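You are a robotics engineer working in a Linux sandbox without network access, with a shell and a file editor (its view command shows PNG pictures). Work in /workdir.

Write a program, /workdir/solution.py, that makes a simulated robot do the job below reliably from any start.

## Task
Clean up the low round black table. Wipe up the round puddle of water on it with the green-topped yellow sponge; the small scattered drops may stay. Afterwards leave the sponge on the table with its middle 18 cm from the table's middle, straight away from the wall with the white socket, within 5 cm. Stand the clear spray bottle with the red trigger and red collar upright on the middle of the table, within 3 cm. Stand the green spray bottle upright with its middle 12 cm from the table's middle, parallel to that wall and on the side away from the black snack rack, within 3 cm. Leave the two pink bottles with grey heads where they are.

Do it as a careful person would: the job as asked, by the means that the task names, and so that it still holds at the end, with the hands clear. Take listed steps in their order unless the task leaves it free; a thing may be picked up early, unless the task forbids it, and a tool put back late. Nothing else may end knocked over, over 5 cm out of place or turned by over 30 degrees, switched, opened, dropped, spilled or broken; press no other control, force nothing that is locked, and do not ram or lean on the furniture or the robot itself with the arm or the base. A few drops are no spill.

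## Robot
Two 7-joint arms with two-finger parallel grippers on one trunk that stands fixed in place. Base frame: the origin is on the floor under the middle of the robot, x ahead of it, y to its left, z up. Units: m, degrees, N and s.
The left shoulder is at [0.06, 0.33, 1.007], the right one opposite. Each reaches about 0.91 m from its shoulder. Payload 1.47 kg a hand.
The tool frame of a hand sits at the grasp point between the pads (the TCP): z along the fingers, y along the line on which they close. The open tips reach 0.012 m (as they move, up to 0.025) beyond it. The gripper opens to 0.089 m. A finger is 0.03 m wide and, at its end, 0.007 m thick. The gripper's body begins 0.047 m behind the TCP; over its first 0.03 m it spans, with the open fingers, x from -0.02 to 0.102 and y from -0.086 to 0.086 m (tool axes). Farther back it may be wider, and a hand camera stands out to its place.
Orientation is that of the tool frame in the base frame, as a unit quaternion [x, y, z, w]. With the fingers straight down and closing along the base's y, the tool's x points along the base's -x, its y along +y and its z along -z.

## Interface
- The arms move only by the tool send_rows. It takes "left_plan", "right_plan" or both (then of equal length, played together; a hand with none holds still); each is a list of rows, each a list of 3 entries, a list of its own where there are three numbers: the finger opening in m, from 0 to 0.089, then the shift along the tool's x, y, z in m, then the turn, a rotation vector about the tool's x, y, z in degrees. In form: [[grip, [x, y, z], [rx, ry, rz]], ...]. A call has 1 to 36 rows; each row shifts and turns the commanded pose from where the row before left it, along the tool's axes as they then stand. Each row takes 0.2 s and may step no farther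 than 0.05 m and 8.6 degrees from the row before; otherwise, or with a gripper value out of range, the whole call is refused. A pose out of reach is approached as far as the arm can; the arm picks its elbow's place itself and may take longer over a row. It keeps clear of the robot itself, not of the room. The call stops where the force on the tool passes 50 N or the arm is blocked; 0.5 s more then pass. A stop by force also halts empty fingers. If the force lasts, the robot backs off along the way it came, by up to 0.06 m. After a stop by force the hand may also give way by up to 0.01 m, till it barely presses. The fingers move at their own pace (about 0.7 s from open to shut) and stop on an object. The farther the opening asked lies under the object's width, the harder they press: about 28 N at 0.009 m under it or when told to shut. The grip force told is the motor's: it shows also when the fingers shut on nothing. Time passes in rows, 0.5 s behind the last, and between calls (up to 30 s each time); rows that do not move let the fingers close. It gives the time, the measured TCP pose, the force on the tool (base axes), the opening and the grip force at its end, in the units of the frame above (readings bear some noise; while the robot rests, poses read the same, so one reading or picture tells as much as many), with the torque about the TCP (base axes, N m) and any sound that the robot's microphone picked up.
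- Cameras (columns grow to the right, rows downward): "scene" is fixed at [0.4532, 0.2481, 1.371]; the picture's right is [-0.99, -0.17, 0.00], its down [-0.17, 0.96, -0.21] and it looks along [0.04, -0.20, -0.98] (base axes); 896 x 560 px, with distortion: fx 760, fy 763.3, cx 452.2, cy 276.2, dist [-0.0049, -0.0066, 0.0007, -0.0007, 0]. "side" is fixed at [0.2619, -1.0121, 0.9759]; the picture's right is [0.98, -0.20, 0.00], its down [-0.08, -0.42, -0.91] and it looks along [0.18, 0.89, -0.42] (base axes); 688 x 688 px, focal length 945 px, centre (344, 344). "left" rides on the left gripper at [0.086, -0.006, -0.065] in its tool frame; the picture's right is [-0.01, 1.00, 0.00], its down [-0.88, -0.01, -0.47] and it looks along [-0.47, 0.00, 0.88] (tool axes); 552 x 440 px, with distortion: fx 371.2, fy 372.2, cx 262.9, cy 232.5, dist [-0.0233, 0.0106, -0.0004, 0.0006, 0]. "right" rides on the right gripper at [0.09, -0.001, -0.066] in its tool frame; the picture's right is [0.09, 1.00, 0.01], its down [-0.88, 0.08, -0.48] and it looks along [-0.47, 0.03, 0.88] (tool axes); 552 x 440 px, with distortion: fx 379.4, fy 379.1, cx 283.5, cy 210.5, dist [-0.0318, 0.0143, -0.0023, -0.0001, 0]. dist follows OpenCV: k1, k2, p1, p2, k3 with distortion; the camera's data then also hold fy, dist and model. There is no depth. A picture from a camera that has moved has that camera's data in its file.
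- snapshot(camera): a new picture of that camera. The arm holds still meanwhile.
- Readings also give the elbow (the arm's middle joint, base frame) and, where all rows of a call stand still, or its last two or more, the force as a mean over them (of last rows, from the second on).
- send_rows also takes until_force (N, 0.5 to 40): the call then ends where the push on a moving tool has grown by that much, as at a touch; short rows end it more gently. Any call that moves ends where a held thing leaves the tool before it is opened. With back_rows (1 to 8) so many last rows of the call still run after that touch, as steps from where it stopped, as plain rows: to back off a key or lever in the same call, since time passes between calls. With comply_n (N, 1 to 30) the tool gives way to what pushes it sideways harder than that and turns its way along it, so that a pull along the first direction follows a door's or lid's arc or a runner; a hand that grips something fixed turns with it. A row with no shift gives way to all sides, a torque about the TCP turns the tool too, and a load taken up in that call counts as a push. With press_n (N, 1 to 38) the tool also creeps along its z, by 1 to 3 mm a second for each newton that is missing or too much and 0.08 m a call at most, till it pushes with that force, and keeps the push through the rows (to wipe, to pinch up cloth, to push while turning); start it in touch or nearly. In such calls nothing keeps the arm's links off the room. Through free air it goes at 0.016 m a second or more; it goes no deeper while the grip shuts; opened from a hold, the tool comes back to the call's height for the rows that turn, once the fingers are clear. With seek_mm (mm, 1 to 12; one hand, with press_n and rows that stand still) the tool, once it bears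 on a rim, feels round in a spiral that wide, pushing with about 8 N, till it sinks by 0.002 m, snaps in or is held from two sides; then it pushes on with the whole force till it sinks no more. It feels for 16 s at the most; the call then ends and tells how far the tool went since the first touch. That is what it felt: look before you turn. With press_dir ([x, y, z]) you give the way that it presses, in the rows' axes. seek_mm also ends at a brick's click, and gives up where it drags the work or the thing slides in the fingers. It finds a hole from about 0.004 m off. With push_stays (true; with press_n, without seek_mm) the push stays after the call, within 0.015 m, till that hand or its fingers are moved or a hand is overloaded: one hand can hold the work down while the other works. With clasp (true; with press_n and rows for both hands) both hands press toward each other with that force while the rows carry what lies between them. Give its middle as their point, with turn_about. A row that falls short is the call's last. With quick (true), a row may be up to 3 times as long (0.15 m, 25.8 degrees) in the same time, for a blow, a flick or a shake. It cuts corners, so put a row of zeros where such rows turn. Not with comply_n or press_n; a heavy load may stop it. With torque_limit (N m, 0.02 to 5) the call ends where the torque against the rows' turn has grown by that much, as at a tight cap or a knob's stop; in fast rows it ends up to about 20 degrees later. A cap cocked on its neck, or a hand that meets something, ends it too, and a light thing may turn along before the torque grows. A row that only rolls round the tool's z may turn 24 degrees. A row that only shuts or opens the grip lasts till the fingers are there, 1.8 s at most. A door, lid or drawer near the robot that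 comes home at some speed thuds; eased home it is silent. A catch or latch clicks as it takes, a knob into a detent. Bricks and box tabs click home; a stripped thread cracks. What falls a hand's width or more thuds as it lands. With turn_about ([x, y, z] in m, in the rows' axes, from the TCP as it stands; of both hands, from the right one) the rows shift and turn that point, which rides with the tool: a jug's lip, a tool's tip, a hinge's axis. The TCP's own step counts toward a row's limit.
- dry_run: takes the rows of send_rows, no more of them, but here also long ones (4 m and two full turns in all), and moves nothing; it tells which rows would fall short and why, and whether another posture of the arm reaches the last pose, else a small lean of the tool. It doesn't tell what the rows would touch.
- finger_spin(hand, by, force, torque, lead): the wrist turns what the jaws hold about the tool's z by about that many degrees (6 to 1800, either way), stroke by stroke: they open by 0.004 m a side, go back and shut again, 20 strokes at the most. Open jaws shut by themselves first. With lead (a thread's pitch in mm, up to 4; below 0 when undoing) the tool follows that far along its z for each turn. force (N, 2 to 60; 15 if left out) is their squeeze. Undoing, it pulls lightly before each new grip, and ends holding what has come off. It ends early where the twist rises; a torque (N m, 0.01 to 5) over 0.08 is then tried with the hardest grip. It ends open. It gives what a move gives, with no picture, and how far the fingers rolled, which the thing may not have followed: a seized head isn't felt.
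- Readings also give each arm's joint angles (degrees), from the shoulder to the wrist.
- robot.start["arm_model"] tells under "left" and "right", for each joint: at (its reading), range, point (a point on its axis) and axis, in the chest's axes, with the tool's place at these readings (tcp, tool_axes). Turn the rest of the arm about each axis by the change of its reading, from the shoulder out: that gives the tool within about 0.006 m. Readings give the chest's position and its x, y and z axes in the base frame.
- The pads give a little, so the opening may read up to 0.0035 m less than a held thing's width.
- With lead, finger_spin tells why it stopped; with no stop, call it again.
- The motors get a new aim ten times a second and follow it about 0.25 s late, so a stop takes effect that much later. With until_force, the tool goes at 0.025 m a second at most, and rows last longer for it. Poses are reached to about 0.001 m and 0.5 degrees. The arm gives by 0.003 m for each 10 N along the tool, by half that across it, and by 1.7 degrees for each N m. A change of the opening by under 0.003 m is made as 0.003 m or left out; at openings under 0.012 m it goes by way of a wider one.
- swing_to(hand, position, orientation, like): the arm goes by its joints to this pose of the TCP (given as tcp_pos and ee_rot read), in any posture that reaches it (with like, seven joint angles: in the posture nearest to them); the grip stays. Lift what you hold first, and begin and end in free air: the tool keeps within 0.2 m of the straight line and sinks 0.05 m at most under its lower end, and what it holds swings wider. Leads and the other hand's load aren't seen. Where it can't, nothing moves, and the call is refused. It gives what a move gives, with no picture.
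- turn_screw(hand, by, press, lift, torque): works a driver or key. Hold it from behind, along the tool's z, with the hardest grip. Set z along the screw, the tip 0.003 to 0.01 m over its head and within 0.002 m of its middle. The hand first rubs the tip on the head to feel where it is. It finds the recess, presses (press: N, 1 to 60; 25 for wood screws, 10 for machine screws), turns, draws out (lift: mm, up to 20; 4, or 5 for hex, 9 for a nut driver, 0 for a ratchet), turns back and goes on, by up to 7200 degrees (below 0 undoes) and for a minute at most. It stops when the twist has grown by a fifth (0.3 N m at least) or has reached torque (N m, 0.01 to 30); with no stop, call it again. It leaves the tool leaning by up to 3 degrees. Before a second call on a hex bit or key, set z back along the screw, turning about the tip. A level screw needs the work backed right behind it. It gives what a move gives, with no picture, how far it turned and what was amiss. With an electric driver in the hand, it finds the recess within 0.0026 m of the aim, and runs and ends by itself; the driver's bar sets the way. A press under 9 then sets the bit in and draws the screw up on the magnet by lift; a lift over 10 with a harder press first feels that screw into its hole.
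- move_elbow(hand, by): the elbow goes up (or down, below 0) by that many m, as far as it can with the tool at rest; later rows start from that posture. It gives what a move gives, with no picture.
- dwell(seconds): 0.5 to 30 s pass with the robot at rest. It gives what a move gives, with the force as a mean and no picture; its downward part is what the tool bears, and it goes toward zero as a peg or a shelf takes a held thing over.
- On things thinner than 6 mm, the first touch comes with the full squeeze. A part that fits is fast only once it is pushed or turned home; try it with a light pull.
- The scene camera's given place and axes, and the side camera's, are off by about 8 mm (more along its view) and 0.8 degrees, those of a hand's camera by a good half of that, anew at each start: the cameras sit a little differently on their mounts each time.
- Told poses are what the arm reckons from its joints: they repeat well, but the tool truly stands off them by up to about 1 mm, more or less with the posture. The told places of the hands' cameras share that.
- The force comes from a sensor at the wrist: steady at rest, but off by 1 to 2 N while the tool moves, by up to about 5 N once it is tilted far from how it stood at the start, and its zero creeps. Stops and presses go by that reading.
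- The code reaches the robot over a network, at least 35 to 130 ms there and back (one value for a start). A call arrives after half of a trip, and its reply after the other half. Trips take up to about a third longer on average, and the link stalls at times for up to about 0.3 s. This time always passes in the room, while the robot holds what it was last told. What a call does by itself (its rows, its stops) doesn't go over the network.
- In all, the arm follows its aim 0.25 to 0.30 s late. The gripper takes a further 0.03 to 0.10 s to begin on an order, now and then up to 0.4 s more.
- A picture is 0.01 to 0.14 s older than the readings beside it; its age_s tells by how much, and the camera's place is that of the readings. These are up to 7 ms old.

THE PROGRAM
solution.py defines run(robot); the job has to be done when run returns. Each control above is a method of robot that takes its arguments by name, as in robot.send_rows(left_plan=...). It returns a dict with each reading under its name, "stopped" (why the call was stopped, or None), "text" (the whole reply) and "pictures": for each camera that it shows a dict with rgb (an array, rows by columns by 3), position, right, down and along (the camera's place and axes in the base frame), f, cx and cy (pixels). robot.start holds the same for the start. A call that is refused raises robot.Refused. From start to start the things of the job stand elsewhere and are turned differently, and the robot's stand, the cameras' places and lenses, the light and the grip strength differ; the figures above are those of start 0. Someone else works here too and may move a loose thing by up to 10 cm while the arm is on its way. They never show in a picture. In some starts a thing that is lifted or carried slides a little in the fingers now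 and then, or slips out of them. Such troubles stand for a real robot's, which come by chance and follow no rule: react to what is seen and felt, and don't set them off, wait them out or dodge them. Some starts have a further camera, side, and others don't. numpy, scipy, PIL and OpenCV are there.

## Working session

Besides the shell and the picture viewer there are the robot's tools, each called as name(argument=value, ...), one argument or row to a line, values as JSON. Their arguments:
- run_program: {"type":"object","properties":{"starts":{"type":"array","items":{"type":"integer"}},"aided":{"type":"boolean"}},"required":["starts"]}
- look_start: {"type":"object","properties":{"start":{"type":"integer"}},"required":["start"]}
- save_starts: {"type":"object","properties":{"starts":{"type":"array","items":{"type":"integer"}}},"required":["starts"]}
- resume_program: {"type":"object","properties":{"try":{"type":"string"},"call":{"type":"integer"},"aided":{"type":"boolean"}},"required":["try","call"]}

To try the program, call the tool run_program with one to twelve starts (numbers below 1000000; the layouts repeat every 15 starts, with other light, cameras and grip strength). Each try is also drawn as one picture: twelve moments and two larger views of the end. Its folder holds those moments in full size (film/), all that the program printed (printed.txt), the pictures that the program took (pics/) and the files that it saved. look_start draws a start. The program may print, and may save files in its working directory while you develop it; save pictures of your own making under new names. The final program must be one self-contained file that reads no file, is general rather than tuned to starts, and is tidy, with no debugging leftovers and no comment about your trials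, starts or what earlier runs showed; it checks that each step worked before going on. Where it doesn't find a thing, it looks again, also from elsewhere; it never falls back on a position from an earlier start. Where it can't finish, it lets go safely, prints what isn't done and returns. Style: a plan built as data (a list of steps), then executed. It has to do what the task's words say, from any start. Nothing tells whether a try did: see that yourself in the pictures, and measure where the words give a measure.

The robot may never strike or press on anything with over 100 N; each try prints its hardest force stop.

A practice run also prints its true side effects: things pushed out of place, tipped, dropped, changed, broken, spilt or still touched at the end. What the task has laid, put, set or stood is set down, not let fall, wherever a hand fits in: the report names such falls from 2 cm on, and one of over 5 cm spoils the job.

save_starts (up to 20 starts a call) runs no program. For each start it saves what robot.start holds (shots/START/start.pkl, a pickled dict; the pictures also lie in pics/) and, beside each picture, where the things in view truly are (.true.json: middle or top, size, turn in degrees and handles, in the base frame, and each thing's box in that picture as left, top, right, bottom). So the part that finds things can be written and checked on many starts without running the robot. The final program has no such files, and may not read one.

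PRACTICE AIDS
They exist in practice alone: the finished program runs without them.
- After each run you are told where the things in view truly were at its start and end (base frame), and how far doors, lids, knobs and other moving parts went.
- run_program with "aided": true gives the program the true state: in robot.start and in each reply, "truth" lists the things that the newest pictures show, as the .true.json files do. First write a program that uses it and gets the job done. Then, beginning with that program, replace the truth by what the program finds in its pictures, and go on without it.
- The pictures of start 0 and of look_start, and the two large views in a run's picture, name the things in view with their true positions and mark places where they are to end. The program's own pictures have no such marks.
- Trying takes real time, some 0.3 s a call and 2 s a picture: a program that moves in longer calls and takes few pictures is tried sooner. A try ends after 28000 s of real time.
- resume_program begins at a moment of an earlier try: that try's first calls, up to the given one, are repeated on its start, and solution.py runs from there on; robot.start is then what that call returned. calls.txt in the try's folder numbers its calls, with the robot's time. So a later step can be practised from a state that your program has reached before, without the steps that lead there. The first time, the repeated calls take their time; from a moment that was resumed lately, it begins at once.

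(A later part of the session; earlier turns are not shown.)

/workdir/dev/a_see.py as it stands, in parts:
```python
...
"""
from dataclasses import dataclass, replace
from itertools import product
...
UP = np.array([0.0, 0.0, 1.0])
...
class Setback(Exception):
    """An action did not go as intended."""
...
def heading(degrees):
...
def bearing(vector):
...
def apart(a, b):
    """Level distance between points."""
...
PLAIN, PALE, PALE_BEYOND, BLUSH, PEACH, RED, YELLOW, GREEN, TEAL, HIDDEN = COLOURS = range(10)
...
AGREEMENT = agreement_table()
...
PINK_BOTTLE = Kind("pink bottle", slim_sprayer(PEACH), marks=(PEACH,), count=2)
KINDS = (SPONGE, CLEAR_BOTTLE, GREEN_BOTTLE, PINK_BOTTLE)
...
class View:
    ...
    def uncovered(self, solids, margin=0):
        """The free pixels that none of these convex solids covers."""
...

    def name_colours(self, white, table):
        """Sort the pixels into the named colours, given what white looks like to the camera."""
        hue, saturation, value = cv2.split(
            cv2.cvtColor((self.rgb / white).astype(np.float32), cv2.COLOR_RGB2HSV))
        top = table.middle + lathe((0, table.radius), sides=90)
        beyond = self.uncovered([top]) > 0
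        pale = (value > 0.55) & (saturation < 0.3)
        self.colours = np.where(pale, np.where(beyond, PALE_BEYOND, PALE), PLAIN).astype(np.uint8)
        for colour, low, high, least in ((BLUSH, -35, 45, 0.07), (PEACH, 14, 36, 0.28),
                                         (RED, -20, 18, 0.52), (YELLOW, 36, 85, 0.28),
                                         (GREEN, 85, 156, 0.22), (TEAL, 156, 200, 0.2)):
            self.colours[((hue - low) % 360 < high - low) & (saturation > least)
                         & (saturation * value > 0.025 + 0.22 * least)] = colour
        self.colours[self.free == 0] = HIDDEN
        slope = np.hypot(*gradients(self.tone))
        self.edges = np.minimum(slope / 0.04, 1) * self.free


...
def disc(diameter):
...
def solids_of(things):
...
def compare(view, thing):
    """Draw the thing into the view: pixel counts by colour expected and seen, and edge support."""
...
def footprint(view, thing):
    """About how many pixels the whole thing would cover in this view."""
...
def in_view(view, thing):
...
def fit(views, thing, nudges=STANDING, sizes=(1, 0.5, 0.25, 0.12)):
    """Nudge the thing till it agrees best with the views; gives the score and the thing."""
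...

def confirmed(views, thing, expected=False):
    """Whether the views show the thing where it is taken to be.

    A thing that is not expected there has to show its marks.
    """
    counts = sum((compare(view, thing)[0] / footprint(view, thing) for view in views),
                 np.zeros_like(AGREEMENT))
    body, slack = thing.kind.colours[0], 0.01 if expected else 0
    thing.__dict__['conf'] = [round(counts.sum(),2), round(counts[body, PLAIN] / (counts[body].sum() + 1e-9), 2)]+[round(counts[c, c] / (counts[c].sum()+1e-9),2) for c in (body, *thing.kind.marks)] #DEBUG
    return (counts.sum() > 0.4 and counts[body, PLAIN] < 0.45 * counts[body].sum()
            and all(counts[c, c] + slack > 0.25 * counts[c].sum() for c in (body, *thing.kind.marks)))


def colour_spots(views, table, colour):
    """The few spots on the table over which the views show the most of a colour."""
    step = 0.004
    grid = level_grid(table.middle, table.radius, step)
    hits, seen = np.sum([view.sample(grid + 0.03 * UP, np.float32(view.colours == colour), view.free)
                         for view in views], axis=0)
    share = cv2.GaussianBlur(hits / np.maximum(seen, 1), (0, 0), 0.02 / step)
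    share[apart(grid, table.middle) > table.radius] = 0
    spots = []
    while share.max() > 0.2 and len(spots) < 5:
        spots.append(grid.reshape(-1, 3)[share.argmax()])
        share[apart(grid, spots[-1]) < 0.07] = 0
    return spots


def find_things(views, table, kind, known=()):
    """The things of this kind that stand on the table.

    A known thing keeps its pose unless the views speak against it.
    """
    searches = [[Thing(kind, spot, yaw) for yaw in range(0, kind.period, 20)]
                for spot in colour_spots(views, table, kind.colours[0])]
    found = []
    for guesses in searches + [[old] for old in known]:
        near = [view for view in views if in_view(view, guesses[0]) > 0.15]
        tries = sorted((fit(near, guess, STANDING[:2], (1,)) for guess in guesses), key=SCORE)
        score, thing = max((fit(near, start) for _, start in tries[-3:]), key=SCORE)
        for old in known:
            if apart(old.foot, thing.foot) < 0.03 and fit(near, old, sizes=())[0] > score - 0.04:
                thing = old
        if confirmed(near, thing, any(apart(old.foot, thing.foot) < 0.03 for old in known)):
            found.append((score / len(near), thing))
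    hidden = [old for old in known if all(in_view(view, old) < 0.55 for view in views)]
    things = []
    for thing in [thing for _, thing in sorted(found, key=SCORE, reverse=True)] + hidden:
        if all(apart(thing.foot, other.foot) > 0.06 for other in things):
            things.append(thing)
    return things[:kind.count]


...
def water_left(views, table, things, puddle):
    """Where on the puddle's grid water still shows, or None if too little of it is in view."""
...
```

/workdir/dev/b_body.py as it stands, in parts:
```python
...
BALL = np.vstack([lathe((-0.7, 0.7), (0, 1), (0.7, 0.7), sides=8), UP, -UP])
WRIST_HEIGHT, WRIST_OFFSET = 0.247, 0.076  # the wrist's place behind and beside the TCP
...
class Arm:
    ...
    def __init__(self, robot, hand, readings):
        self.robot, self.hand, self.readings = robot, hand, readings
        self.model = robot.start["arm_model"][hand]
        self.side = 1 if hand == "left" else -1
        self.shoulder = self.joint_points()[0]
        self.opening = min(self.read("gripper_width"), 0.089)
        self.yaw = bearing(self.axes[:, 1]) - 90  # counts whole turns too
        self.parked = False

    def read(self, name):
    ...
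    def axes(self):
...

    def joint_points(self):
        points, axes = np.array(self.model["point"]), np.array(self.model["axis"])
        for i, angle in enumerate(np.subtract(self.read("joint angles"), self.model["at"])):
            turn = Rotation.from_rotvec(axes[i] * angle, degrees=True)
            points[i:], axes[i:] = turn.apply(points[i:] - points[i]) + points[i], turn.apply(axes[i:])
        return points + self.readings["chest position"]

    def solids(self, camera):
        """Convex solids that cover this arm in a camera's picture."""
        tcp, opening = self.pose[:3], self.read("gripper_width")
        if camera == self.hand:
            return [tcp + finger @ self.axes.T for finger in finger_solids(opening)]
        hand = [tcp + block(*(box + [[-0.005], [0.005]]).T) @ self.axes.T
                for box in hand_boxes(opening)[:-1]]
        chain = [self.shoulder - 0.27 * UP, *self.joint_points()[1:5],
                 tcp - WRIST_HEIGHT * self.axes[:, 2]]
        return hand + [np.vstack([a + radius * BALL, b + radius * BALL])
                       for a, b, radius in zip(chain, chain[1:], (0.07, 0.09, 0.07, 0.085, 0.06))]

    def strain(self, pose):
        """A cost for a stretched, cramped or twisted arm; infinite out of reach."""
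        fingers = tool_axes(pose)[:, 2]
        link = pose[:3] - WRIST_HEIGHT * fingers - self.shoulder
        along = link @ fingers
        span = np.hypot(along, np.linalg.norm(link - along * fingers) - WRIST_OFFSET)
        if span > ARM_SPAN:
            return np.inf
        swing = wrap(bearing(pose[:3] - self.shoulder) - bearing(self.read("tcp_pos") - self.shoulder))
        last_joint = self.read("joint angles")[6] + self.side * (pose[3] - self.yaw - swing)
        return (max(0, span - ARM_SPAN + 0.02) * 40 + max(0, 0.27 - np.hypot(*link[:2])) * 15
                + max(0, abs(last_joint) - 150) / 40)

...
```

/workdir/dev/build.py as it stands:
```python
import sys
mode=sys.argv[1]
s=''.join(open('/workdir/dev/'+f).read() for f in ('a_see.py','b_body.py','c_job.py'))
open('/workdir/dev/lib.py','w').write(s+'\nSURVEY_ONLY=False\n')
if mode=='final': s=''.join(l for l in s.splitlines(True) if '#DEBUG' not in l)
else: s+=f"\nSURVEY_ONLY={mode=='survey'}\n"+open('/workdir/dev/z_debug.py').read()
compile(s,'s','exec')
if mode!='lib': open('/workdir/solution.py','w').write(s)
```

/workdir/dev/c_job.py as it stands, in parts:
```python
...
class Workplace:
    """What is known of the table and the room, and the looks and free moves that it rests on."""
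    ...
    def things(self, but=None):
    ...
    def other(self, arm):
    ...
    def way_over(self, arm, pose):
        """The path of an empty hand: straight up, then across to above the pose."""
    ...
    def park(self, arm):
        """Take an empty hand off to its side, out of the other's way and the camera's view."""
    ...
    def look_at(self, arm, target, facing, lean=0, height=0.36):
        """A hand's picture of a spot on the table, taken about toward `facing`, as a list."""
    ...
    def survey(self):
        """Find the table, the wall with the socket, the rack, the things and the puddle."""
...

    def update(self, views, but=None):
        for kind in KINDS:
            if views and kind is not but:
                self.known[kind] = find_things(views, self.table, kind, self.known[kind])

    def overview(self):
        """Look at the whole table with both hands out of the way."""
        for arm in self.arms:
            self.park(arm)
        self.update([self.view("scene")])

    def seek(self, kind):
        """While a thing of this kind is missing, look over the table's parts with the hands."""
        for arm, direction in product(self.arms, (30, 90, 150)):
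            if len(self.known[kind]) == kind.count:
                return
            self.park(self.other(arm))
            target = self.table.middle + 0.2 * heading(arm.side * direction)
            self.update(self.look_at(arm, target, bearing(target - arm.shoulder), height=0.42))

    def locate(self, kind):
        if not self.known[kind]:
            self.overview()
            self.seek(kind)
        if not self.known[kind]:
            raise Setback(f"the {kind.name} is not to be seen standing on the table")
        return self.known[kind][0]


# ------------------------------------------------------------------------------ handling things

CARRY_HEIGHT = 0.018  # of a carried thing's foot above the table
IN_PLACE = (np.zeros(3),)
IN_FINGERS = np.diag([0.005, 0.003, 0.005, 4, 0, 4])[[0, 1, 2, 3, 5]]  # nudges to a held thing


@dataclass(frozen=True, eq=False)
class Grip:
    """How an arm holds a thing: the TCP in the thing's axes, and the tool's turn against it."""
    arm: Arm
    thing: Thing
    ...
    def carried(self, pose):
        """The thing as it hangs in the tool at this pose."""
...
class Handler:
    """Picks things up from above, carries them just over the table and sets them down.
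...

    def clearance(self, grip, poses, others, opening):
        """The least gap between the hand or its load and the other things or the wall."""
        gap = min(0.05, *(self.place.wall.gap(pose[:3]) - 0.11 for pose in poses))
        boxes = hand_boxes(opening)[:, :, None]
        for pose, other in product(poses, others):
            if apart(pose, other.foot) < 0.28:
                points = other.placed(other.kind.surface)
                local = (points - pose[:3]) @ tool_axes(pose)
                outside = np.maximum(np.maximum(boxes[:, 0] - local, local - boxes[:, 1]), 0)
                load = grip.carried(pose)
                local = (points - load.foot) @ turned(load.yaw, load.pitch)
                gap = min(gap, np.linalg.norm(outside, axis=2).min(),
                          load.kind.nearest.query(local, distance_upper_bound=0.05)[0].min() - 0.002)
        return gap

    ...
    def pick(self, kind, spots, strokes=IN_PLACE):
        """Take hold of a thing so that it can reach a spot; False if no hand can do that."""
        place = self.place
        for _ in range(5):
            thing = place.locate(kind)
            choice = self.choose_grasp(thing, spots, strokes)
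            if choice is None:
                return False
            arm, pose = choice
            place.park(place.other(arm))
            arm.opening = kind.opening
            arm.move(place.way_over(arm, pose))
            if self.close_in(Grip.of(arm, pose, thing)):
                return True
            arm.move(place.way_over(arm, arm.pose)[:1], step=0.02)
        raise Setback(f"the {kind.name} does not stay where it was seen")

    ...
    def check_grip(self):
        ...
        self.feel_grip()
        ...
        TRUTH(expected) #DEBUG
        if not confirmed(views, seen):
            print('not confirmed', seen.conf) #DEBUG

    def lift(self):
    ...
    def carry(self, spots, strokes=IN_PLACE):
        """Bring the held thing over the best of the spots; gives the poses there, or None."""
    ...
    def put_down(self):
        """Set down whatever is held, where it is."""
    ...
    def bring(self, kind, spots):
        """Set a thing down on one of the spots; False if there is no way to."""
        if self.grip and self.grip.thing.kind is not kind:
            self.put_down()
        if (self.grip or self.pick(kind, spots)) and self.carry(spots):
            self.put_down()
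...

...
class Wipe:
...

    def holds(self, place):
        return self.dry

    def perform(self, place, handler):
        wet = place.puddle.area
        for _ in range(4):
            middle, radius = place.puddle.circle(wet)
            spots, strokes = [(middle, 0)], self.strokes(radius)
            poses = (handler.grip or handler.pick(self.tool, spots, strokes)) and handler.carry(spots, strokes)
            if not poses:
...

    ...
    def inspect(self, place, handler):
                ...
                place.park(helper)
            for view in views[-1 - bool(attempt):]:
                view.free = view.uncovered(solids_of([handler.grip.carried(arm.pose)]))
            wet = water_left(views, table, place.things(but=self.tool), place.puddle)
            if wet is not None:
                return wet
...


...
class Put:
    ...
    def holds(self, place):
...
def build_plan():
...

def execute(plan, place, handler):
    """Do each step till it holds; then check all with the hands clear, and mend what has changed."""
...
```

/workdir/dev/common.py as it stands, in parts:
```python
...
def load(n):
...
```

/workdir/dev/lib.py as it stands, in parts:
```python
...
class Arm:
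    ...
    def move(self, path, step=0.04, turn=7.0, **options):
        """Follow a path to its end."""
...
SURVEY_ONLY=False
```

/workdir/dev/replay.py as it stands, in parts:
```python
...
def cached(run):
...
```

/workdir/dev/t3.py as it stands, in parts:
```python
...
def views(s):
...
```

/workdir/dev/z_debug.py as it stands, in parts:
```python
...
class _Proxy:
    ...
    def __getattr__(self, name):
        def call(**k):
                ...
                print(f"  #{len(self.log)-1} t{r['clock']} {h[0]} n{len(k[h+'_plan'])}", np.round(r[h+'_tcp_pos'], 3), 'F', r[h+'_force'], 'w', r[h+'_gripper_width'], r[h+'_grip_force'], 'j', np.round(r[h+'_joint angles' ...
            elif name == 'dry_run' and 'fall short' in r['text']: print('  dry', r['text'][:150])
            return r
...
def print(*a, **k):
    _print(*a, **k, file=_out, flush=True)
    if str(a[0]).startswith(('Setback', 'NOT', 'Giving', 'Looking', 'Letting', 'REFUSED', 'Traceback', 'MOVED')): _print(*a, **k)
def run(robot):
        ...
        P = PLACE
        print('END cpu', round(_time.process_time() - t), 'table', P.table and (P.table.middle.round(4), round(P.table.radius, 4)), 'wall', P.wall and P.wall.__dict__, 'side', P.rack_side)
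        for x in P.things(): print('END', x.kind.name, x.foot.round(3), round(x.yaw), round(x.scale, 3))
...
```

View /tmp/a.png

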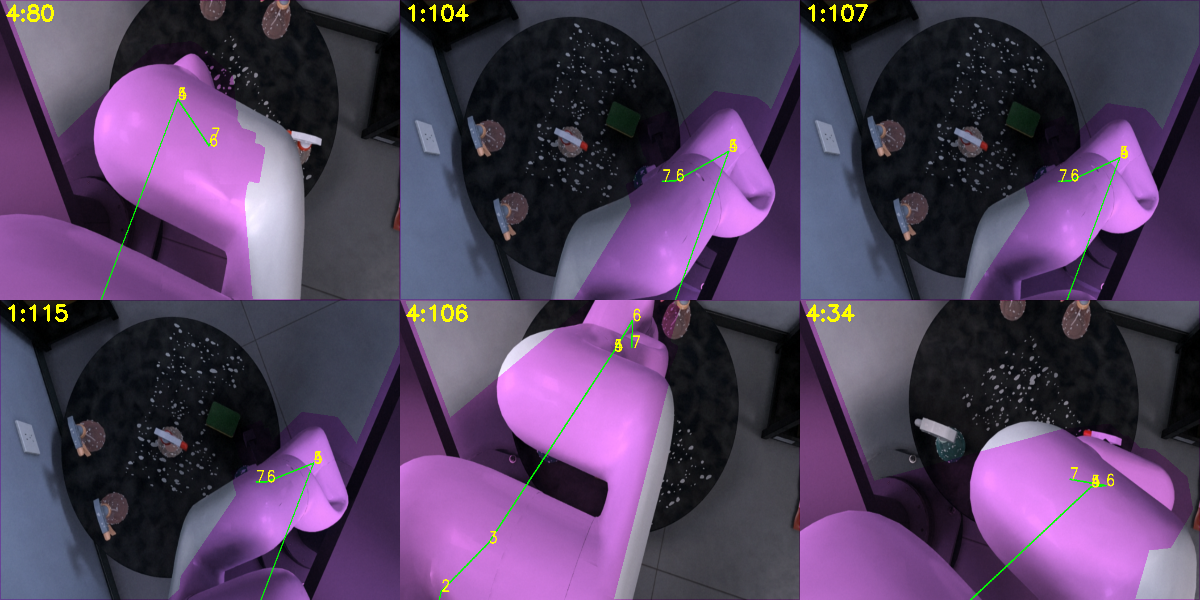

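```bash
cd /workdir/dev && python3 - <<'E'
b=open('b_body.py').read()
b=b.replace("self.shoulder = self.joint_points()[0]","self.shoulder = self.joints()[0][0]")
b=b.replace('''    def joint_points(self):
''','''    def joints(self):
        """A point on each joint's axis, and the axes."""
''').replace('''return points + self.readings["chest position"]''','''return points + self.readings["chest position"], axes''')
i=b.index('        chain = [self.shoulder'); j=b.index('    def strain')
b=b[:i]+'''        (shoulder, _, upper, elbow, wrist, _, _), axes = self.joints()
        forearm, crank = wrist + 0.18 * axes[4], CRANK * axes[3]
        chain = [shoulder - 0.27 * UP, shoulder, upper, elbow, elbow + crank, forearm + crank,
                 forearm, wrist, tcp - WRIST_HEIGHT * self.axes[:, 2]]
        radii = (0.07, 0.09, 0.07, 0.07, 0.06, 0.06, 0.07, 0.06)
        return hand + [np.vstack([a + radius * BALL, b + radius * BALL])
                       for a, b, radius in zip(chain, chain[1:], radii)]

'''+b[j:]
open('b_body.py','w').write(b)
E
python3 build.py lib; cat > t7.py <<'E'
from replay import *
for c in (.065,-.065):
  lib.CRANK=c; L=[]
  for run in (0,1,2,3,4):
    P,V,S=cached(run)
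    for v in V:
        if v.name=='scene':
            m=cv2.morphologyEx(np.uint8(v.colours==PALE),cv2.MORPH_OPEN,disc(27))
            if m.sum()>2300: L.append((int(m.sum()),run,v.i))
  print(c,sorted(L))
E
python3 -W ignore t7.py
```

```text
0.065 [(2463, 4, 137), (2509, 1, 104), (3753, 3, 64), (3829, 4, 34), (7388, 4, 96), (7498, 1, 89), (8738, 4, 88), (10042, 4, 85), (10094, 3, 79), (10921, 3, 71), (11653, 3, 68), (23331, 3, 89), (28432, 4, 80), (43488, 4, 106)]
-0.065 [(2463, 4, 137), (3590, 4, 45), (3742, 4, 37), (10358, 3, 89), (16228, 1, 115), (17391, 1, 104), (18083, 1, 107), (18748, 3, 79), (19524, 4, 96), (21232, 3, 71), (22929, 3, 68), (25773, 4, 88), (26329, 4, 80), (32021, 4, 106), (35100, 4, 34), (40863, 4, 85)]
```

```bash
cd /workdir/dev && python3 -c "
from replay import *
m=load(0)[0]['arm_model']['right']; print(np.array(m['point']),np.array(m['axis']),m['at'],m['range'])"
```

```text
[[ 0.06   -0.33    0.    ]
 [ 0.06   -0.33    0.    ]
 [ 0.3114 -0.3142  0.1497]
 [ 0.3353 -0.2942  0.1074]
 [ 0.528  -0.159  -0.1531]
 [ 0.528  -0.159  -0.1531]
 [ 0.5808 -0.1041 -0.25  ]] [[ 0.      0.      1.    ]
 [-0.0627  0.998   0.    ]
 [ 0.858   0.0539  0.5108]
 [-0.2382  0.9228  0.3027]
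 [ 0.3585  0.3732 -0.8557]
 [-0.721   0.693   0.0002]
 [ 0.0007  0.0011 -1.    ]] [3.6, 59.28, 20.62, 96.28, -35.78, 31.09, -133.86] [[-175.0, 175.0], [-116.0, 118.0], [-175.0, 175.0], [-3.0, 181.0], [-175.0, 175.0], [-95.0, 178.0], [-175.0, 175.0]]
```

```bash
cd /workdir/dev && sed -i 's/wrist + 0.18 \* axes\[4\], CRANK \* axes\[3\]/wrist + 0.18 * self.side * axes[4], CRANK * axes[3]/' b_body.py && python3 build.py lib && python3 -W ignore t7.py
```

```text
0.065 [(2335, 3, 79), (2402, 3, 68), (2463, 4, 137), (2509, 1, 104), (3116, 3, 64), (3167, 1, 89), (12900, 3, 89), (22734, 4, 80), (29932, 4, 106)]
-0.065 [(2463, 4, 137), (3064, 3, 79), (3150, 4, 106), (3167, 1, 89), (3439, 4, 96), (5591, 4, 88), (10869, 4, 34), (12033, 4, 85), (16228, 1, 115), (17391, 1, 104), (18083, 1, 107)]
```

```bash
cd /workdir/dev && python3 - <<'E'
b=open('b_body.py').read()
i=b.index('        forearm, crank = '); j=b.index('    def strain')
b=b[:i]+'''        bend, width = wrist + 0.2 * self.side * axes[4], 0.06 * axes[3]
        links = [(0.07, shoulder - 0.27 * UP, shoulder), (0.09, shoulder, upper),
                 (0.06, elbow - width, elbow + width, bend - width, bend + width),
                 (0.07, bend, wrist), (0.06, wrist, tcp - WRIST_HEIGHT * self.axes[:, 2])]
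        return hand + [np.vstack([end + radius * BALL for end in ends]) for radius, *ends in links]

'''+b[j:]
open('b_body.py','w').write(b)
E
sed -i 's/for c in (.065,-.065)/for c in (0,)/' t7.py; python3 build.py lib && python3 -W ignore t7.py
```

```text
0 [(2463, 4, 137), (3167, 1, 89)]
```

```bash
cd /workdir/dev && python3 - <<'E'
a=open('a_see.py').read()
a=a.replace("from dataclasses import","from copy import copy\nfrom dataclasses import")
a=a.replace('''    def name_colours(self''','''    def without(self, things):
        """A copy in which these things count as cover."""
        view = copy(self)
        view.free = self.uncovered(solids_of(things), 2)
        view.colours = np.where(view.free, self.colours, np.uint8(HIDDEN))
        return view

    def name_colours(self''')
i=a.index('def confirmed('); j=a.index('def colour_spots(')
a=a[:i]+'''def evidence(views, thing):
    """Areas by colour expected and seen, summed over the views; the whole thing counts 1 in each."""
    return sum((compare(view, thing)[0] / footprint(view, thing) for view in views),
               np.zeros_like(AGREEMENT))


def confirmed(views, thing, expected=False):
    """Whether the views show the thing there; where it is not expected, its marks have to show."""
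    areas, body, slack = evidence(views, thing), thing.kind.colours[0], 0.01 if expected else 0
    thing.__dict__['conf'] = [round(areas.sum(),2), round(areas[body, PLAIN] / (areas[body].sum() + 1e-9), 2)]+[round(areas[c, c] / (areas[c].sum()+1e-9),2) for c in (body, *thing.kind.marks)] #DEBUG
    return (areas.sum() > 0.4 and areas[body, PLAIN] < 0.45 * areas[body].sum()
            and all(areas[c, c] + slack > 0.25 * areas[c].sum() for c in (body, *thing.kind.marks)))


def gone(views, thing):
    """Whether the bare table shows where the thing was."""
    body = evidence(views, thing)[thing.kind.colours[0]]
    return body[PLAIN] > max(0.06, 0.45 * body.sum())


'''+a[j:]
a=a.replace('''        for old in known:
            if apart(old.foot, thing.foot) < 0.03 and fit(near, old, sizes=())[0] > score - 0.04:
                thing = old
        if confirmed(near, thing, any(apart(old.foot, thing.foot) < 0.03 for old in known)):
            found.append((score / len(near), thing))
    hidden = [old for old in known if all(in_view(view, old) < 0.55 for view in views)]
''','''        old = next((old for old in known if apart(old.foot, thing.foot) < 0.04), None)
        if old:
            doubt = 0.04 + 0.8 * max(0, 0.85 - evidence(near, old).sum())
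            thing = old if fit(near, old, sizes=())[0] > score - doubt else thing
        if confirmed(near, thing, expected=bool(old)):
            found.append((score / len(near), thing))
    hidden = [old for old in known if not gone(views, old)]
''')
open('a_see.py','w').write(a)

c=open('c_job.py').read()
i=c.index('    def update(self'); j=c.index('# ------------------------------------------------------------------------------ handling')
c=c[:i]+'''    def update(self, views, but=None):
        for kind in KINDS:
            if views and kind is not but:
                alone = [view.without(self.things(but=kind)) for view in views]
                self.known[kind] = find_things(alone, self.table, kind, self.known[kind])

    def overview(self):
        """Look at the whole table with both hands out of the way, and closer at what is unclear."""
        for arm in self.arms:
            self.park(arm)
        scene = self.view("scene")
        self.update([scene])
        for thing in self.things(but=PINK_BOTTLE):
            if not confirmed([scene], thing):
                print('unclear', thing.kind.name, thing.conf) #DEBUG
                self.look_closer(thing.foot)

    def look_closer(self, spot):
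        arm = min(self.arms, key=lambda arm: apart(arm.shoulder, spot))
        self.park(self.other(arm))
        self.update(self.look_at(arm, spot, bearing(spot - arm.shoulder), height=0.42))
        self.park(arm)

    def seek(self, kind):
        """While a thing of this kind is missing, look over the table's parts with the hands."""
        for direction in (180, -120, 120, -60, 60, 0):
            if len(self.known[kind]) < kind.count:
                print('seek', kind.name) #DEBUG
                self.look_closer(self.table.middle + 0.2 * heading(direction))

    def locate(self, kind):
        if not self.known[kind]:
            self.overview()
            self.seek(kind)
        if not self.known[kind]:
            raise Setback(f"the {kind.name} is not to be seen standing on the table")
        return self.known[kind][0]


'''+c[j:]
c=c.replace('''        if not confirmed(views, seen):
            print('not confirmed', seen.conf) #DEBUG
''','''        if gone(views, seen):
            raise Setback(f"the {seen.kind.name} is not seen between the fingers")
        self.place.known[seen.kind] = [self.grip.carried(arm.pose)]
''')
c=c.replace('''            for view in views[-1 - bool(attempt):]:
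                view.free = view.uncovered(solids_of([handler.grip.carried(arm.pose)]))
            wet = water_left(views, table, place.things(but=self.tool), place.puddle)
''','''            wet = water_left(views, table, place.things(), place.puddle)
''')
c=c.replace('''    def holds(self, place):
        return self.dry
''','''    def holds(self, place, handler):
        return self.dry
''')
c=c.replace('''    def holds(self, place):
        return any(apart(thing.foot, self.goal(place)) < 0.65 * self.within
                   for thing in place.known[self.kind])

    def perform(self, place, handler):
        goal = self.goal(place)
''','''    def holds(self, place, handler):
        return not handler.has(self.kind) and any(
            apart(thing.foot, self.goal(place)) < 0.65 * self.within for thing in place.known[self.kind])

    def perform(self, place, handler):
        if not place.known[self.kind]:
            handler.put_down()
            place.locate(self.kind)
            return
        goal = self.goal(place)
''')
c=c.replace('''    def clearance(self''','''    def has(self, kind):
        return self.grip is not None and self.grip.thing.kind is kind

    def clearance(self''')
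c=c.replace('''        place = self.place
        for _ in range(5):
            thing = place.locate(kind)''','''        place = self.place
        if self.has(kind):
            return True
        self.put_down()
        for _ in range(5):
            thing = place.locate(kind)''')
c=c.replace('''        if self.grip and self.grip.thing.kind is not kind:
            self.put_down()
        if (self.grip or self.pick(kind, spots)) and self.carry(spots):''','''        if self.pick(kind, spots) and self.carry(spots):''')
c=c.replace("poses = (handler.grip or handler.pick(self.tool, spots, strokes)) and","poses = handler.pick(self.tool, spots, strokes) and")
i=c.index('def execute(')
c=c[:i]+'''def work_at(step, place, handler):
    """Repeat a step till it holds, a few times at most."""
    for _ in range(6):
        if step.holds(place, handler):
            return
        try:
            step.perform(place, handler)
        except (Setback, place.robot.Refused) as setback:
            print(f"Setback in '{step.title}': {setback}.")
            handler.put_down()
            place.overview()


def execute(plan, place, handler):
    """Do the steps in order; then check all with the hands clear, and mend what has changed."""
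    handler.reserved = {step.kind: step.goal(place) for step in plan if isinstance(step, Put)}
    for _ in range(3):
        for step in plan:
            work_at(step, place, handler)
        handler.put_down()
        place.overview()
        if all(step.holds(place, handler) for step in plan):
            return


def run(robot):
    place = Workplace(robot)
    handler = Handler(place)
    plan = build_plan()
    globals()['PLACE'] = place #DEBUG
    try:
        place.survey()
        if SURVEY_ONLY: return #DEBUG
        execute(plan, place, handler)
    except (Setback, robot.Refused) as setback:
        print(f"Giving up: {setback}.")
        with suppress(Setback, robot.Refused):
            handler.put_down()
    for step in plan:
        done = place.puddle is not None and step.holds(place, handler)
        print(f"{'Done' if done else 'NOT done'}: {step.title}.")
'''
open('c_job.py','w').write(c)
a=open('a_see.py').read().replace("from copy import copy","from contextlib import suppress\nfrom copy import copy"); open('a_see.py','w').write(a)
z=open('z_debug.py').read().replace("'wall', P.wall and P.wall.__dict__,","'wall', P.wall and (P.wall.facing, P.wall.__dict__.get('score'), P.wall.__dict__.get('rack')),").replace("print('  dry', r['text'][:150])","print('  #dry', r['text'][:150])").replace("'MOVED')","'MOVED', 'unclear', 'seek', 'retry')")
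open('z_debug.py','w').write(z)
c=open('c_job.py').read().replace("""            arm.move(place.way_over(arm, arm.pose)[:1], step=0.02)
""","""            print('retry', kind.name, thing.foot.round(3), [t.foot.round(3) for t in place.known[kind]]) #DEBUG
            arm.move(place.way_over(arm, arm.pose)[:1], step=0.02)
"""); open('c_job.py','w').write(c)
E
python3 build.py debug; python3 -W ignore -c "
from replay import *
P,V,S=cached(7); P.update([V[-1]]); print([(t.kind.name,t.foot.round(3),round(t.yaw),confirmed([V[-1]],t),t.conf) for t in P.things()])"
```

```text
[('sponge', array([ 0.44 , -0.005,  0.297]), 132, True, [1.05, 0.01, 0.99]), ('clear spray bottle', array([0.616, 0.02 , 0.297]), 50, True, [0.9, 0.1, 0.63, 0.58]), ('green spray bottle', array([0.6  , 0.137, 0.297]), 100, True, [0.91, 0.03, 0.74]), ('pink bottle', array([0.828, 0.133, 0.297]), 95, True, [0.91, 0.0, 0.98, 0.78]), ('pink bottle', array([ 0.849, -0.067,  0.297]), 98, True, [0.95, 0.0, 0.98, 0.8])]
```

run_program(
  starts=[998,999,1000,1001,1002,1003,1004],
)

```text
start 998: the program ran to its end; ended at 187 s after 122 calls; force stops 0; side effects: none; picture: runs/008_start998/film.png
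truly, at the start (base frame, m): sponge middle [0.503, -0.174, 0.311]; round table top [0.549, 0.089, 0.295], turned -44.0 degrees; green spray bottle middle [0.29, 0.074, 0.366], turned -42.0 degrees; clear spray bottle middle [0.653, -0.135, 0.364], turned -42.0 degrees; pink bottle's nozzle middle [0.593, 0.35, 0.471], turned to 90.0 degrees (shut 0.0, open 90.0); trigger middle [0.6, 0.344, 0.44], turned to -0.0 degrees (shut 0.0, open 20.0); pink-collared spray head middle [0.627, 0.318, 0.393], turned -44.0 degrees; hooded spray head middle [0.285, 0.079, 0.398], turned -42.0 degrees; red-collared spray head middle [0.647, -0.13, 0.393], turned -42.0 degrees; green bottle's nozzle middle [0.246, 0.115, 0.478], turned to 90.0 degrees (shut 0.0, open 90.0); clear bottle's nozzle middle [0.612, -0.098, 0.471], turned to 90.0 degrees (shut 0.0, open 90.0); trigger middle [0.253, 0.108, 0.443], turned to -0.0 degrees (shut 0.0, open 20.0); trigger middle [0.619, -0.105, 0.44], turned to -0.0 degrees (shut 0.0, open 20.0); pink spray bottle middle [0.633, 0.312, 0.364], turned -44.0 degrees; pink bottle's nozzle middle [0.738, 0.212, 0.471], turned to 90.0 degrees (shut 0.0, open 90.0); trigger middle [0.745, 0.205, 0.44], turned to -0.0 degrees (shut 0.0, open 20.0)
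truly, at the end (base frame, m): sponge middle [0.423, -0.043, 0.311]; round table top [0.549, 0.089, 0.295], turned -44.0 degrees; green spray bottle middle [0.462, 0.173, 0.366], turned -42.0 degrees; clear spray bottle middle [0.547, 0.087, 0.364], turned 3.0 degrees; pink bottle's nozzle middle [0.593, 0.35, 0.471], turned to 90.0 degrees (shut 0.0, open 90.0); green bottle's nozzle middle [0.418, 0.213, 0.478], turned to 90.0 degrees (shut 0.0, open 90.0)
truly, parts that move: pink bottle's nozzle turns from 0 (shut) to 90 (open) degrees: 90 at the start, 90 to 90 on the way, 90 at the end; trigger turns from 0 (shut) to 20 (open) degrees: -0 at the start, -0 to -0 on the way, -0 at the end; green bottle's nozzle turns from 0 (shut) to 90 (open) degrees: 90 at the start, 90 to 90 on the way, 90 at the end; clear bottle's nozzle turns from 0 (shut) to 90 (open) degrees: 90 at the start, 90 to 90 on the way, 90 at the end; trigger turns from 0 (shut) to 20 (open) degrees: -0 at the start, -0 to -0 on the way, -0 at the end; trigger turns from 0 (shut) to 20 (open) degrees: -0 at the start, -0 to -0 on the way, -0 at the end; pink bottle's nozzle turns from 0 (shut) to 90 (open) degrees: 90 at the start, 90 to 90 on the way, 90 at the end; trigger turns from 0 (shut) to 20 (open) degrees: -0 at the start, -0 to -0 on the way, -0 at the end

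start 999: the program ran to its end; ended at 179 s after 119 calls; force stops 0; side effects: none; picture: runs/008_start999/film.png
truly, at the start (base frame, m): sponge middle [0.424, -0.164, 0.309]; round table top [0.514, 0.083, 0.292], turned -50.0 degrees; green spray bottle middle [0.26, 0.092, 0.363], turned -56.0 degrees; clear spray bottle middle [0.583, -0.142, 0.362], turned -51.0 degrees; pink-collared spray head middle [0.618, 0.301, 0.391], turned -50.0 degrees; pink bottle's nozzle middle [0.588, 0.337, 0.469], turned to 90.0 degrees (shut 0.0, open 90.0); trigger middle [0.595, 0.329, 0.438], turned to -0.0 degrees (shut 0.0, open 20.0); red-collared spray head middle [0.577, -0.135, 0.391], turned -51.0 degrees; pink bottle's nozzle middle [0.716, 0.183, 0.469], turned to 90.0 degrees (shut 0.0, open 90.0); clear bottle's nozzle middle [0.548, -0.099, 0.469], turned to 90.0 degrees (shut 0.0, open 90.0); trigger middle [0.722, 0.175, 0.438], turned to -0.0 degrees (shut 0.0, open 20.0); trigger middle [0.554, -0.106, 0.438], turned to -0.0 degrees (shut 0.0, open 20.0); pink spray bottle middle [0.624, 0.294, 0.362], turned -50.0 degrees; pink-collared spray head middle [0.746, 0.147, 0.391], turned -50.0 degrees; pink spray bottle middle [0.751, 0.14, 0.362], turned -50.0 degrees; hooded spray head middle [0.256, 0.098, 0.396], turned -56.0 degrees
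truly, at the end (base frame, m): sponge middle [0.372, -0.032, 0.309]; round table top [0.514, 0.083, 0.292], turned -50.0 degrees; green spray bottle middle [0.437, 0.174, 0.363], turned -55.0 degrees; clear spray bottle middle [0.514, 0.081, 0.362], turned -96.0 degrees; green bottle's nozzle middle [0.403, 0.222, 0.476], turned to 90.0 degrees (shut 0.0, open 90.0); pink bottle's nozzle middle [0.588, 0.337, 0.469], turned to 90.0 degrees (shut 0.0, open 90.0); trigger middle [0.408, 0.214, 0.441], turned to -0.0 degrees (shut 0.0, open 20.0)
truly, parts that move: pink bottle's nozzle turns from 0 (shut) to 90 (open) degrees: 90 at the start, 90 to 90 on the way, 90 at the end; trigger turns from 0 (shut) to 20 (open) degrees: -0 at the start, -0 to -0 on the way, -0 at the end; pink bottle's nozzle turns from 0 (shut) to 90 (open) degrees: 90 at the start, 90 to 90 on the way, 90 at the end; clear bottle's nozzle turns from 0 (shut) to 90 (open) degrees: 90 at the start, 90 to 90 on the way, 90 at the end; trigger turns from 0 (shut) to 20 (open) degrees: -0 at the start, -0 to -0 on the way, -0 at the end; trigger turns from 0 (shut) to 20 (open) degrees: -0 at the start, -0 to -0 on the way, -0 at the end; green bottle's nozzle turns from 0 (shut) to 90 (open) degrees: 90 at the start, 90 to 90 on the way, 90 at the end; trigger turns from 0 (shut) to 20 (open) degrees: -0 at the start, -0 to -0 on the way, -0 at the end

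start 1000: the program ran to its end; ended at 191 s after 127 calls; force stops 0; side effects: none; picture: runs/008_start1000/film.png
truly, at the start (base frame, m): sponge middle [0.323, -0.442, 0.313]; round table top [0.524, -0.261, 0.297], turned -83.0 degrees; green spray bottle middle [0.317, -0.115, 0.368], turned -82.0 degrees; clear spray bottle middle [0.464, -0.499, 0.366], turned -88.0 degrees; clear bottle's nozzle middle [0.462, -0.444, 0.474], turned to 90.0 degrees (shut 0.0, open 90.0); trigger middle [0.463, -0.453, 0.442], turned to -0.0 degrees (shut 0.0, open 20.0); red-collared spray head middle [0.464, -0.491, 0.395], turned -88.0 degrees; green bottle's nozzle middle [0.309, -0.055, 0.48], turned to 90.0 degrees (shut 0.0, open 90.0); hooded spray head middle [0.316, -0.107, 0.4], turned -82.0 degrees; trigger middle [0.31, -0.065, 0.445], turned to -0.0 degrees (shut 0.0, open 20.0); pink bottle's nozzle middle [0.723, -0.086, 0.474], turned to 90.0 degrees (shut 0.0, open 90.0); trigger middle [0.724, -0.096, 0.442], turned to -0.0 degrees (shut 0.0, open 20.0); pink-collared spray head middle [0.729, -0.133, 0.395], turned -83.0 degrees; pink spray bottle middle [0.73, -0.141, 0.366], turned -83.0 degrees; pink bottle's nozzle middle [0.748, -0.285, 0.474], turned to 90.0 degrees (shut 0.0, open 90.0); trigger middle [0.749, -0.294, 0.442], turned to -0.0 degrees (shut 0.0, open 20.0)
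truly, at the end (base frame, m): sponge middle [0.346, -0.284, 0.313]; round table top [0.524, -0.261, 0.297], turned -83.0 degrees; green spray bottle middle [0.504, -0.14, 0.368], turned -82.0 degrees; clear spray bottle middle [0.524, -0.261, 0.366], turned -134.0 degrees
truly, parts that move: clear bottle's nozzle turns from 0 (shut) to 90 (open) degrees: 90 at the start, 90 to 90 on the way, 90 at the end; trigger turns from 0 (shut) to 20 (open) degrees: -0 at the start, -0 to -0 on the way, -0 at the end; green bottle's nozzle turns from 0 (shut) to 90 (open) degrees: 90 at the start, 90 to 90 on the way, 90 at the end; trigger turns from 0 (shut) to 20 (open) degrees: -0 at the start, -0 to -0 on the way, -0 at the end; pink bottle's nozzle turns from 0 (shut) to 90 (open) degrees: 90 at the start, 90 to 90 on the way, 90 at the end; trigger turns from 0 (shut) to 20 (open) degrees: -0 at the start, -0 to -0 on the way, -0 at the end; pink bottle's nozzle turns from 0 (shut) to 90 (open) degrees: 90 at the start, 90 to 90 on the way, 90 at the end; trigger turns from 0 (shut) to 20 (open) degrees: -0 at the start, -0 to -0 on the way, -0 at the end

start 1001: the program ran to its end; ended at 178 s after 120 calls; force stops 0; side effects: none; picture: runs/008_start1001/film.png
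truly, at the start (base frame, m): sponge middle [0.495, -0.164, 0.315]; round table top [0.56, 0.108, 0.299], turned -45.0 degrees; green spray bottle middle [0.303, 0.1, 0.37], turned -45.0 degrees; clear spray bottle middle [0.656, -0.118, 0.368], turned -41.0 degrees; pink bottle's nozzle middle [0.612, 0.368, 0.476], turned to 90.0 degrees (shut 0.0, open 90.0); pink-collared spray head middle [0.645, 0.334, 0.397], turned -45.0 degrees; trigger middle [0.619, 0.361, 0.444], turned to -0.0 degrees (shut 0.0, open 20.0); clear bottle's nozzle middle [0.614, -0.082, 0.476], turned to 90.0 degrees (shut 0.0, open 90.0); pink bottle's nozzle middle [0.753, 0.225, 0.476], turned to 90.0 degrees (shut 0.0, open 90.0); trigger middle [0.621, -0.088, 0.444], turned to -0.0 degrees (shut 0.0, open 20.0); red-collared spray head middle [0.65, -0.112, 0.397], turned -41.0 degrees; trigger middle [0.759, 0.218, 0.444], turned to -0.0 degrees (shut 0.0, open 20.0); pink-collared spray head middle [0.786, 0.192, 0.397], turned -45.0 degrees; pink spray bottle middle [0.651, 0.328, 0.368], turned -45.0 degrees; hooded spray head middle [0.298, 0.105, 0.402], turned -45.0 degrees; green bottle's nozzle middle [0.261, 0.142, 0.482], turned to 90.0 degrees (shut 0.0, open 90.0)
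truly, at the end (base frame, m): sponge middle [0.433, -0.02, 0.315]; round table top [0.56, 0.108, 0.299], turned -45.0 degrees; green spray bottle middle [0.472, 0.193, 0.37], turned -45.0 degrees; clear spray bottle middle [0.558, 0.108, 0.368], turned 29.0 degrees; green bottle's nozzle middle [0.43, 0.235, 0.482], turned to 90.0 degrees (shut 0.0, open 90.0); pink bottle's nozzle middle [0.612, 0.368, 0.476], turned to 90.0 degrees (shut 0.0, open 90.0); trigger middle [0.437, 0.228, 0.447], turned to -0.0 degrees (shut 0.0, open 20.0)
truly, parts that move: pink bottle's nozzle turns from 0 (shut) to 90 (open) degrees: 90 at the start, 90 to 90 on the way, 90 at the end; trigger turns from 0 (shut) to 20 (open) degrees: -0 at the start, -0 to -0 on the way, -0 at the end; clear bottle's nozzle turns from 0 (shut) to 90 (open) degrees: 90 at the start, 90 to 90 on the way, 90 at the end; pink bottle's nozzle turns from 0 (shut) to 90 (open) degrees: 90 at the start, 90 to 90 on the way, 90 at the end; trigger turns from 0 (shut) to 20 (open) degrees: -0 at the start, -0 to -0 on the way, -0 at the end; trigger turns from 0 (shut) to 20 (open) degrees: -0 at the start, -0 to -0 on the way, -0 at the end; green bottle's nozzle turns from 0 (shut) to 90 (open) degrees: 90 at the start, 90 to 90 on the way, 90 at the end; trigger turns from 0 (shut) to 20 (open) degrees: -0 at the start, -0 to -0 on the way, -0 at the end

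start 1002: the program ran to its end; ended at 174 s after 120 calls; force stops 0; side effects: none; picture: runs/008_start1002/film.png
truly, at the start (base frame, m): sponge middle [0.504, -0.194, 0.321]; round table top [0.584, 0.078, 0.305], turned -49.0 degrees; green spray bottle middle [0.33, 0.088, 0.376], turned -50.0 degrees; clear spray bottle middle [0.656, -0.171, 0.375], turned -43.0 degrees; clear bottle's nozzle middle [0.616, -0.133, 0.482], turned to 90.0 degrees (shut 0.0, open 90.0); trigger middle [0.623, -0.139, 0.45], turned to -0.0 degrees (shut 0.0, open 20.0); red-collared spray head middle [0.65, -0.165, 0.403], turned -43.0 degrees; hooded spray head middle [0.325, 0.094, 0.409], turned -50.0 degrees; green bottle's nozzle middle [0.291, 0.134, 0.488], turned to 90.0 degrees (shut 0.0, open 90.0); pink bottle's nozzle middle [0.652, 0.335, 0.482], turned to 90.0 degrees (shut 0.0, open 90.0); pink-collared spray head middle [0.682, 0.299, 0.403], turned -49.0 degrees; trigger middle [0.658, 0.327, 0.45], turned to -0.0 degrees (shut 0.0, open 20.0); pink bottle's nozzle middle [0.783, 0.184, 0.482], turned to 90.0 degrees (shut 0.0, open 90.0); trigger middle [0.789, 0.177, 0.45], turned to -0.0 degrees (shut 0.0, open 20.0); pink-collared spray head middle [0.814, 0.148, 0.403], turned -49.0 degrees; pink spray bottle middle [0.688, 0.293, 0.375], turned -49.0 degrees
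truly, at the end (base frame, m): sponge middle [0.448, -0.044, 0.321]; round table top [0.584, 0.078, 0.305], turned -49.0 degrees; green spray bottle middle [0.5, 0.167, 0.376], turned -49.0 degrees; clear spray bottle middle [0.583, 0.076, 0.375], turned 27.0 degrees; green bottle's nozzle middle [0.461, 0.212, 0.488], turned to 90.0 degrees (shut 0.0, open 90.0); pink bottle's nozzle middle [0.652, 0.335, 0.482], turned to 90.0 degrees (shut 0.0, open 90.0); trigger middle [0.658, 0.327, 0.45], turned to -0.0 degrees (shut 0.0, open 20.0)
truly, parts that move: clear bottle's nozzle turns from 0 (shut) to 90 (open) degrees: 90 at the start, 90 to 90 on the way, 90 at the end; trigger turns from 0 (shut) to 20 (open) degrees: -0 at the start, -0 to -0 on the way, -0 at the end; green bottle's nozzle turns from 0 (shut) to 90 (open) degrees: 90 at the start, 90 to 90 on the way, 90 at the end; pink bottle's nozzle turns from 0 (shut) to 90 (open) degrees: 90 at the start, 90 to 90 on the way, 90 at the end; trigger turns from 0 (shut) to 20 (open) degrees: -0 at the start, -0 to -0 on the way, -0 at the end; pink bottle's nozzle turns from 0 (shut) to 90 (open) degrees: 90 at the start, 90 to 90 on the way, 90 at the end; trigger turns from 0 (shut) to 20 (open) degrees: -0 at the start, -0 to -0 on the way, -0 at the end; pink bottle's nozzle turns from 0 (shut) to 90 (open) degrees: 90 at the start, 90 to 90 on the way, 90 at the end

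start 1003: the program ran to its end; ended at 187 s after 120 calls; force stops 0; side effects: none; picture: runs/008_start1003/film.png
truly, at the start (base frame, m): sponge middle [0.503, -0.15, 0.321]; round table top [0.57, 0.104, 0.305], turned -46.0 degrees; green spray bottle middle [0.299, 0.104, 0.376], turned -41.0 degrees; clear spray bottle middle [0.659, -0.139, 0.374], turned -48.0 degrees; pink bottle's nozzle middle [0.624, 0.364, 0.482], turned to 90.0 degrees (shut 0.0, open 90.0); pink-collared spray head middle [0.657, 0.33, 0.403], turned -46.0 degrees; trigger middle [0.631, 0.357, 0.45], turned to -0.0 degrees (shut 0.0, open 20.0); red-collared spray head middle [0.654, -0.133, 0.403], turned -48.0 degrees; clear bottle's nozzle middle [0.622, -0.098, 0.482], turned to 90.0 degrees (shut 0.0, open 90.0); trigger middle [0.629, -0.105, 0.45], turned to -0.0 degrees (shut 0.0, open 20.0); pink bottle's nozzle middle [0.764, 0.22, 0.482], turned to 90.0 degrees (shut 0.0, open 90.0); pink spray bottle middle [0.663, 0.324, 0.374], turned -46.0 degrees; trigger middle [0.77, 0.213, 0.45], turned to -0.0 degrees (shut 0.0, open 20.0); pink-collared spray head middle [0.796, 0.186, 0.403], turned -46.0 degrees; hooded spray head middle [0.294, 0.109, 0.409], turned -41.0 degrees; green bottle's nozzle middle [0.254, 0.143, 0.488], turned to 90.0 degrees (shut 0.0, open 90.0)
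truly, at the end (base frame, m): sponge middle [0.442, -0.023, 0.321]; round table top [0.57, 0.104, 0.305], turned -46.0 degrees; green spray bottle middle [0.486, 0.189, 0.376], turned -40.0 degrees; clear spray bottle middle [0.567, 0.102, 0.374], turned 22.0 degrees; green bottle's nozzle middle [0.44, 0.228, 0.488], turned to 90.0 degrees (shut 0.0, open 90.0); pink bottle's nozzle middle [0.624, 0.364, 0.482], turned to 90.0 degrees (shut 0.0, open 90.0)
truly, parts that move: pink bottle's nozzle turns from 0 (shut) to 90 (open) degrees: 90 at the start, 90 to 90 on the way, 90 at the end; trigger turns from 0 (shut) to 20 (open) degrees: -0 at the start, -0 to -0 on the way, -0 at the end; clear bottle's nozzle turns from 0 (shut) to 90 (open) degrees: 90 at the start, 90 to 90 on the way, 90 at the end; trigger turns from 0 (shut) to 20 (open) degrees: -0 at the start, -0 to -0 on the way, -0 at the end; pink bottle's nozzle turns from 0 (shut) to 90 (open) degrees: 90 at the start, 90 to 90 on the way, 90 at the end; trigger turns from 0 (shut) to 20 (open) degrees: -0 at the start, -0 to -0 on the way, -0 at the end; green bottle's nozzle turns from 0 (shut) to 90 (open) degrees: 90 at the start, 90 to 90 on the way, 90 at the end; trigger turns from 0 (shut) to 20 (open) degrees: -0 at the start, -0 to -0 on the way, -0 at the end

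start 1004: the program ran to its end; ended at 184 s after 119 calls; force stops 0; side effects: none; picture: runs/008_start1004/film.png
truly, at the start (base frame, m): sponge middle [0.492, -0.137, 0.312]; round table top [0.555, 0.127, 0.295], turned -44.0 degrees; green spray bottle middle [0.293, 0.121, 0.366], turned -49.0 degrees; clear spray bottle middle [0.64, -0.106, 0.365], turned -44.0 degrees; clear bottle's nozzle middle [0.6, -0.067, 0.472], turned to 90.0 degrees (shut 0.0, open 90.0); red-collared spray head middle [0.634, -0.1, 0.393], turned -44.0 degrees; trigger middle [0.607, -0.074, 0.44], turned to -0.0 degrees (shut 0.0, open 20.0); hooded spray head middle [0.288, 0.127, 0.399], turned -49.0 degrees; pink bottle's nozzle middle [0.6, 0.388, 0.472], turned to 90.0 degrees (shut 0.0, open 90.0); pink-collared spray head middle [0.634, 0.355, 0.393], turned -44.0 degrees; green bottle's nozzle middle [0.253, 0.167, 0.478], turned to 90.0 degrees (shut 0.0, open 90.0); trigger middle [0.607, 0.381, 0.44], turned to -0.0 degrees (shut 0.0, open 20.0); trigger middle [0.26, 0.159, 0.444], turned to -0.0 degrees (shut 0.0, open 20.0); pink bottle's nozzle middle [0.744, 0.249, 0.472], turned to 90.0 degrees (shut 0.0, open 90.0); trigger middle [0.751, 0.242, 0.44], turned to -0.0 degrees (shut 0.0, open 20.0); pink-collared spray head middle [0.778, 0.216, 0.393], turned -44.0 degrees
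truly, at the end (base frame, m): sponge middle [0.429, -0.005, 0.312]; round table top [0.555, 0.127, 0.295], turned -44.0 degrees; green spray bottle middle [0.459, 0.209, 0.366], turned -49.0 degrees; clear spray bottle middle [0.553, 0.127, 0.365], turned 26.0 degrees; green bottle's nozzle middle [0.42, 0.254, 0.478], turned to 90.0 degrees (shut 0.0, open 90.0); pink bottle's nozzle middle [0.6, 0.388, 0.472], turned to 90.0 degrees (shut 0.0, open 90.0); trigger middle [0.427, 0.247, 0.444], turned to -0.0 degrees (shut 0.0, open 20.0); trigger middle [0.607, 0.381, 0.44], turned to -0.0 degrees (shut 0.0, open 20.0)
truly, parts that move: clear bottle's nozzle turns from 0 (shut) to 90 (open) degrees: 90 at the start, 90 to 90 on the way, 90 at the end; trigger turns from 0 (shut) to 20 (open) degrees: -0 at the start, -0 to -0 on the way, -0 at the end; pink bottle's nozzle turns from 0 (shut) to 90 (open) degrees: 90 at the start, 90 to 90 on the way, 90 at the end; green bottle's nozzle turns from 0 (shut) to 90 (open) degrees: 90 at the start, 90 to 90 on the way, 90 at the end; trigger turns from 0 (shut) to 20 (open) degrees: -0 at the start, -0 to -0 on the way, -0 at the end; trigger turns from 0 (shut) to 20 (open) degrees: -0 at the start, -0 to -0 on the way, -0 at the end; pink bottle's nozzle turns from 0 (shut) to 90 (open) degrees: 90 at the start, 90 to 90 on the way, 90 at the end; trigger turns from 0 (shut) to 20 (open) degrees: -0 at the start, -0 to -0 on the way, -0 at the end
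```

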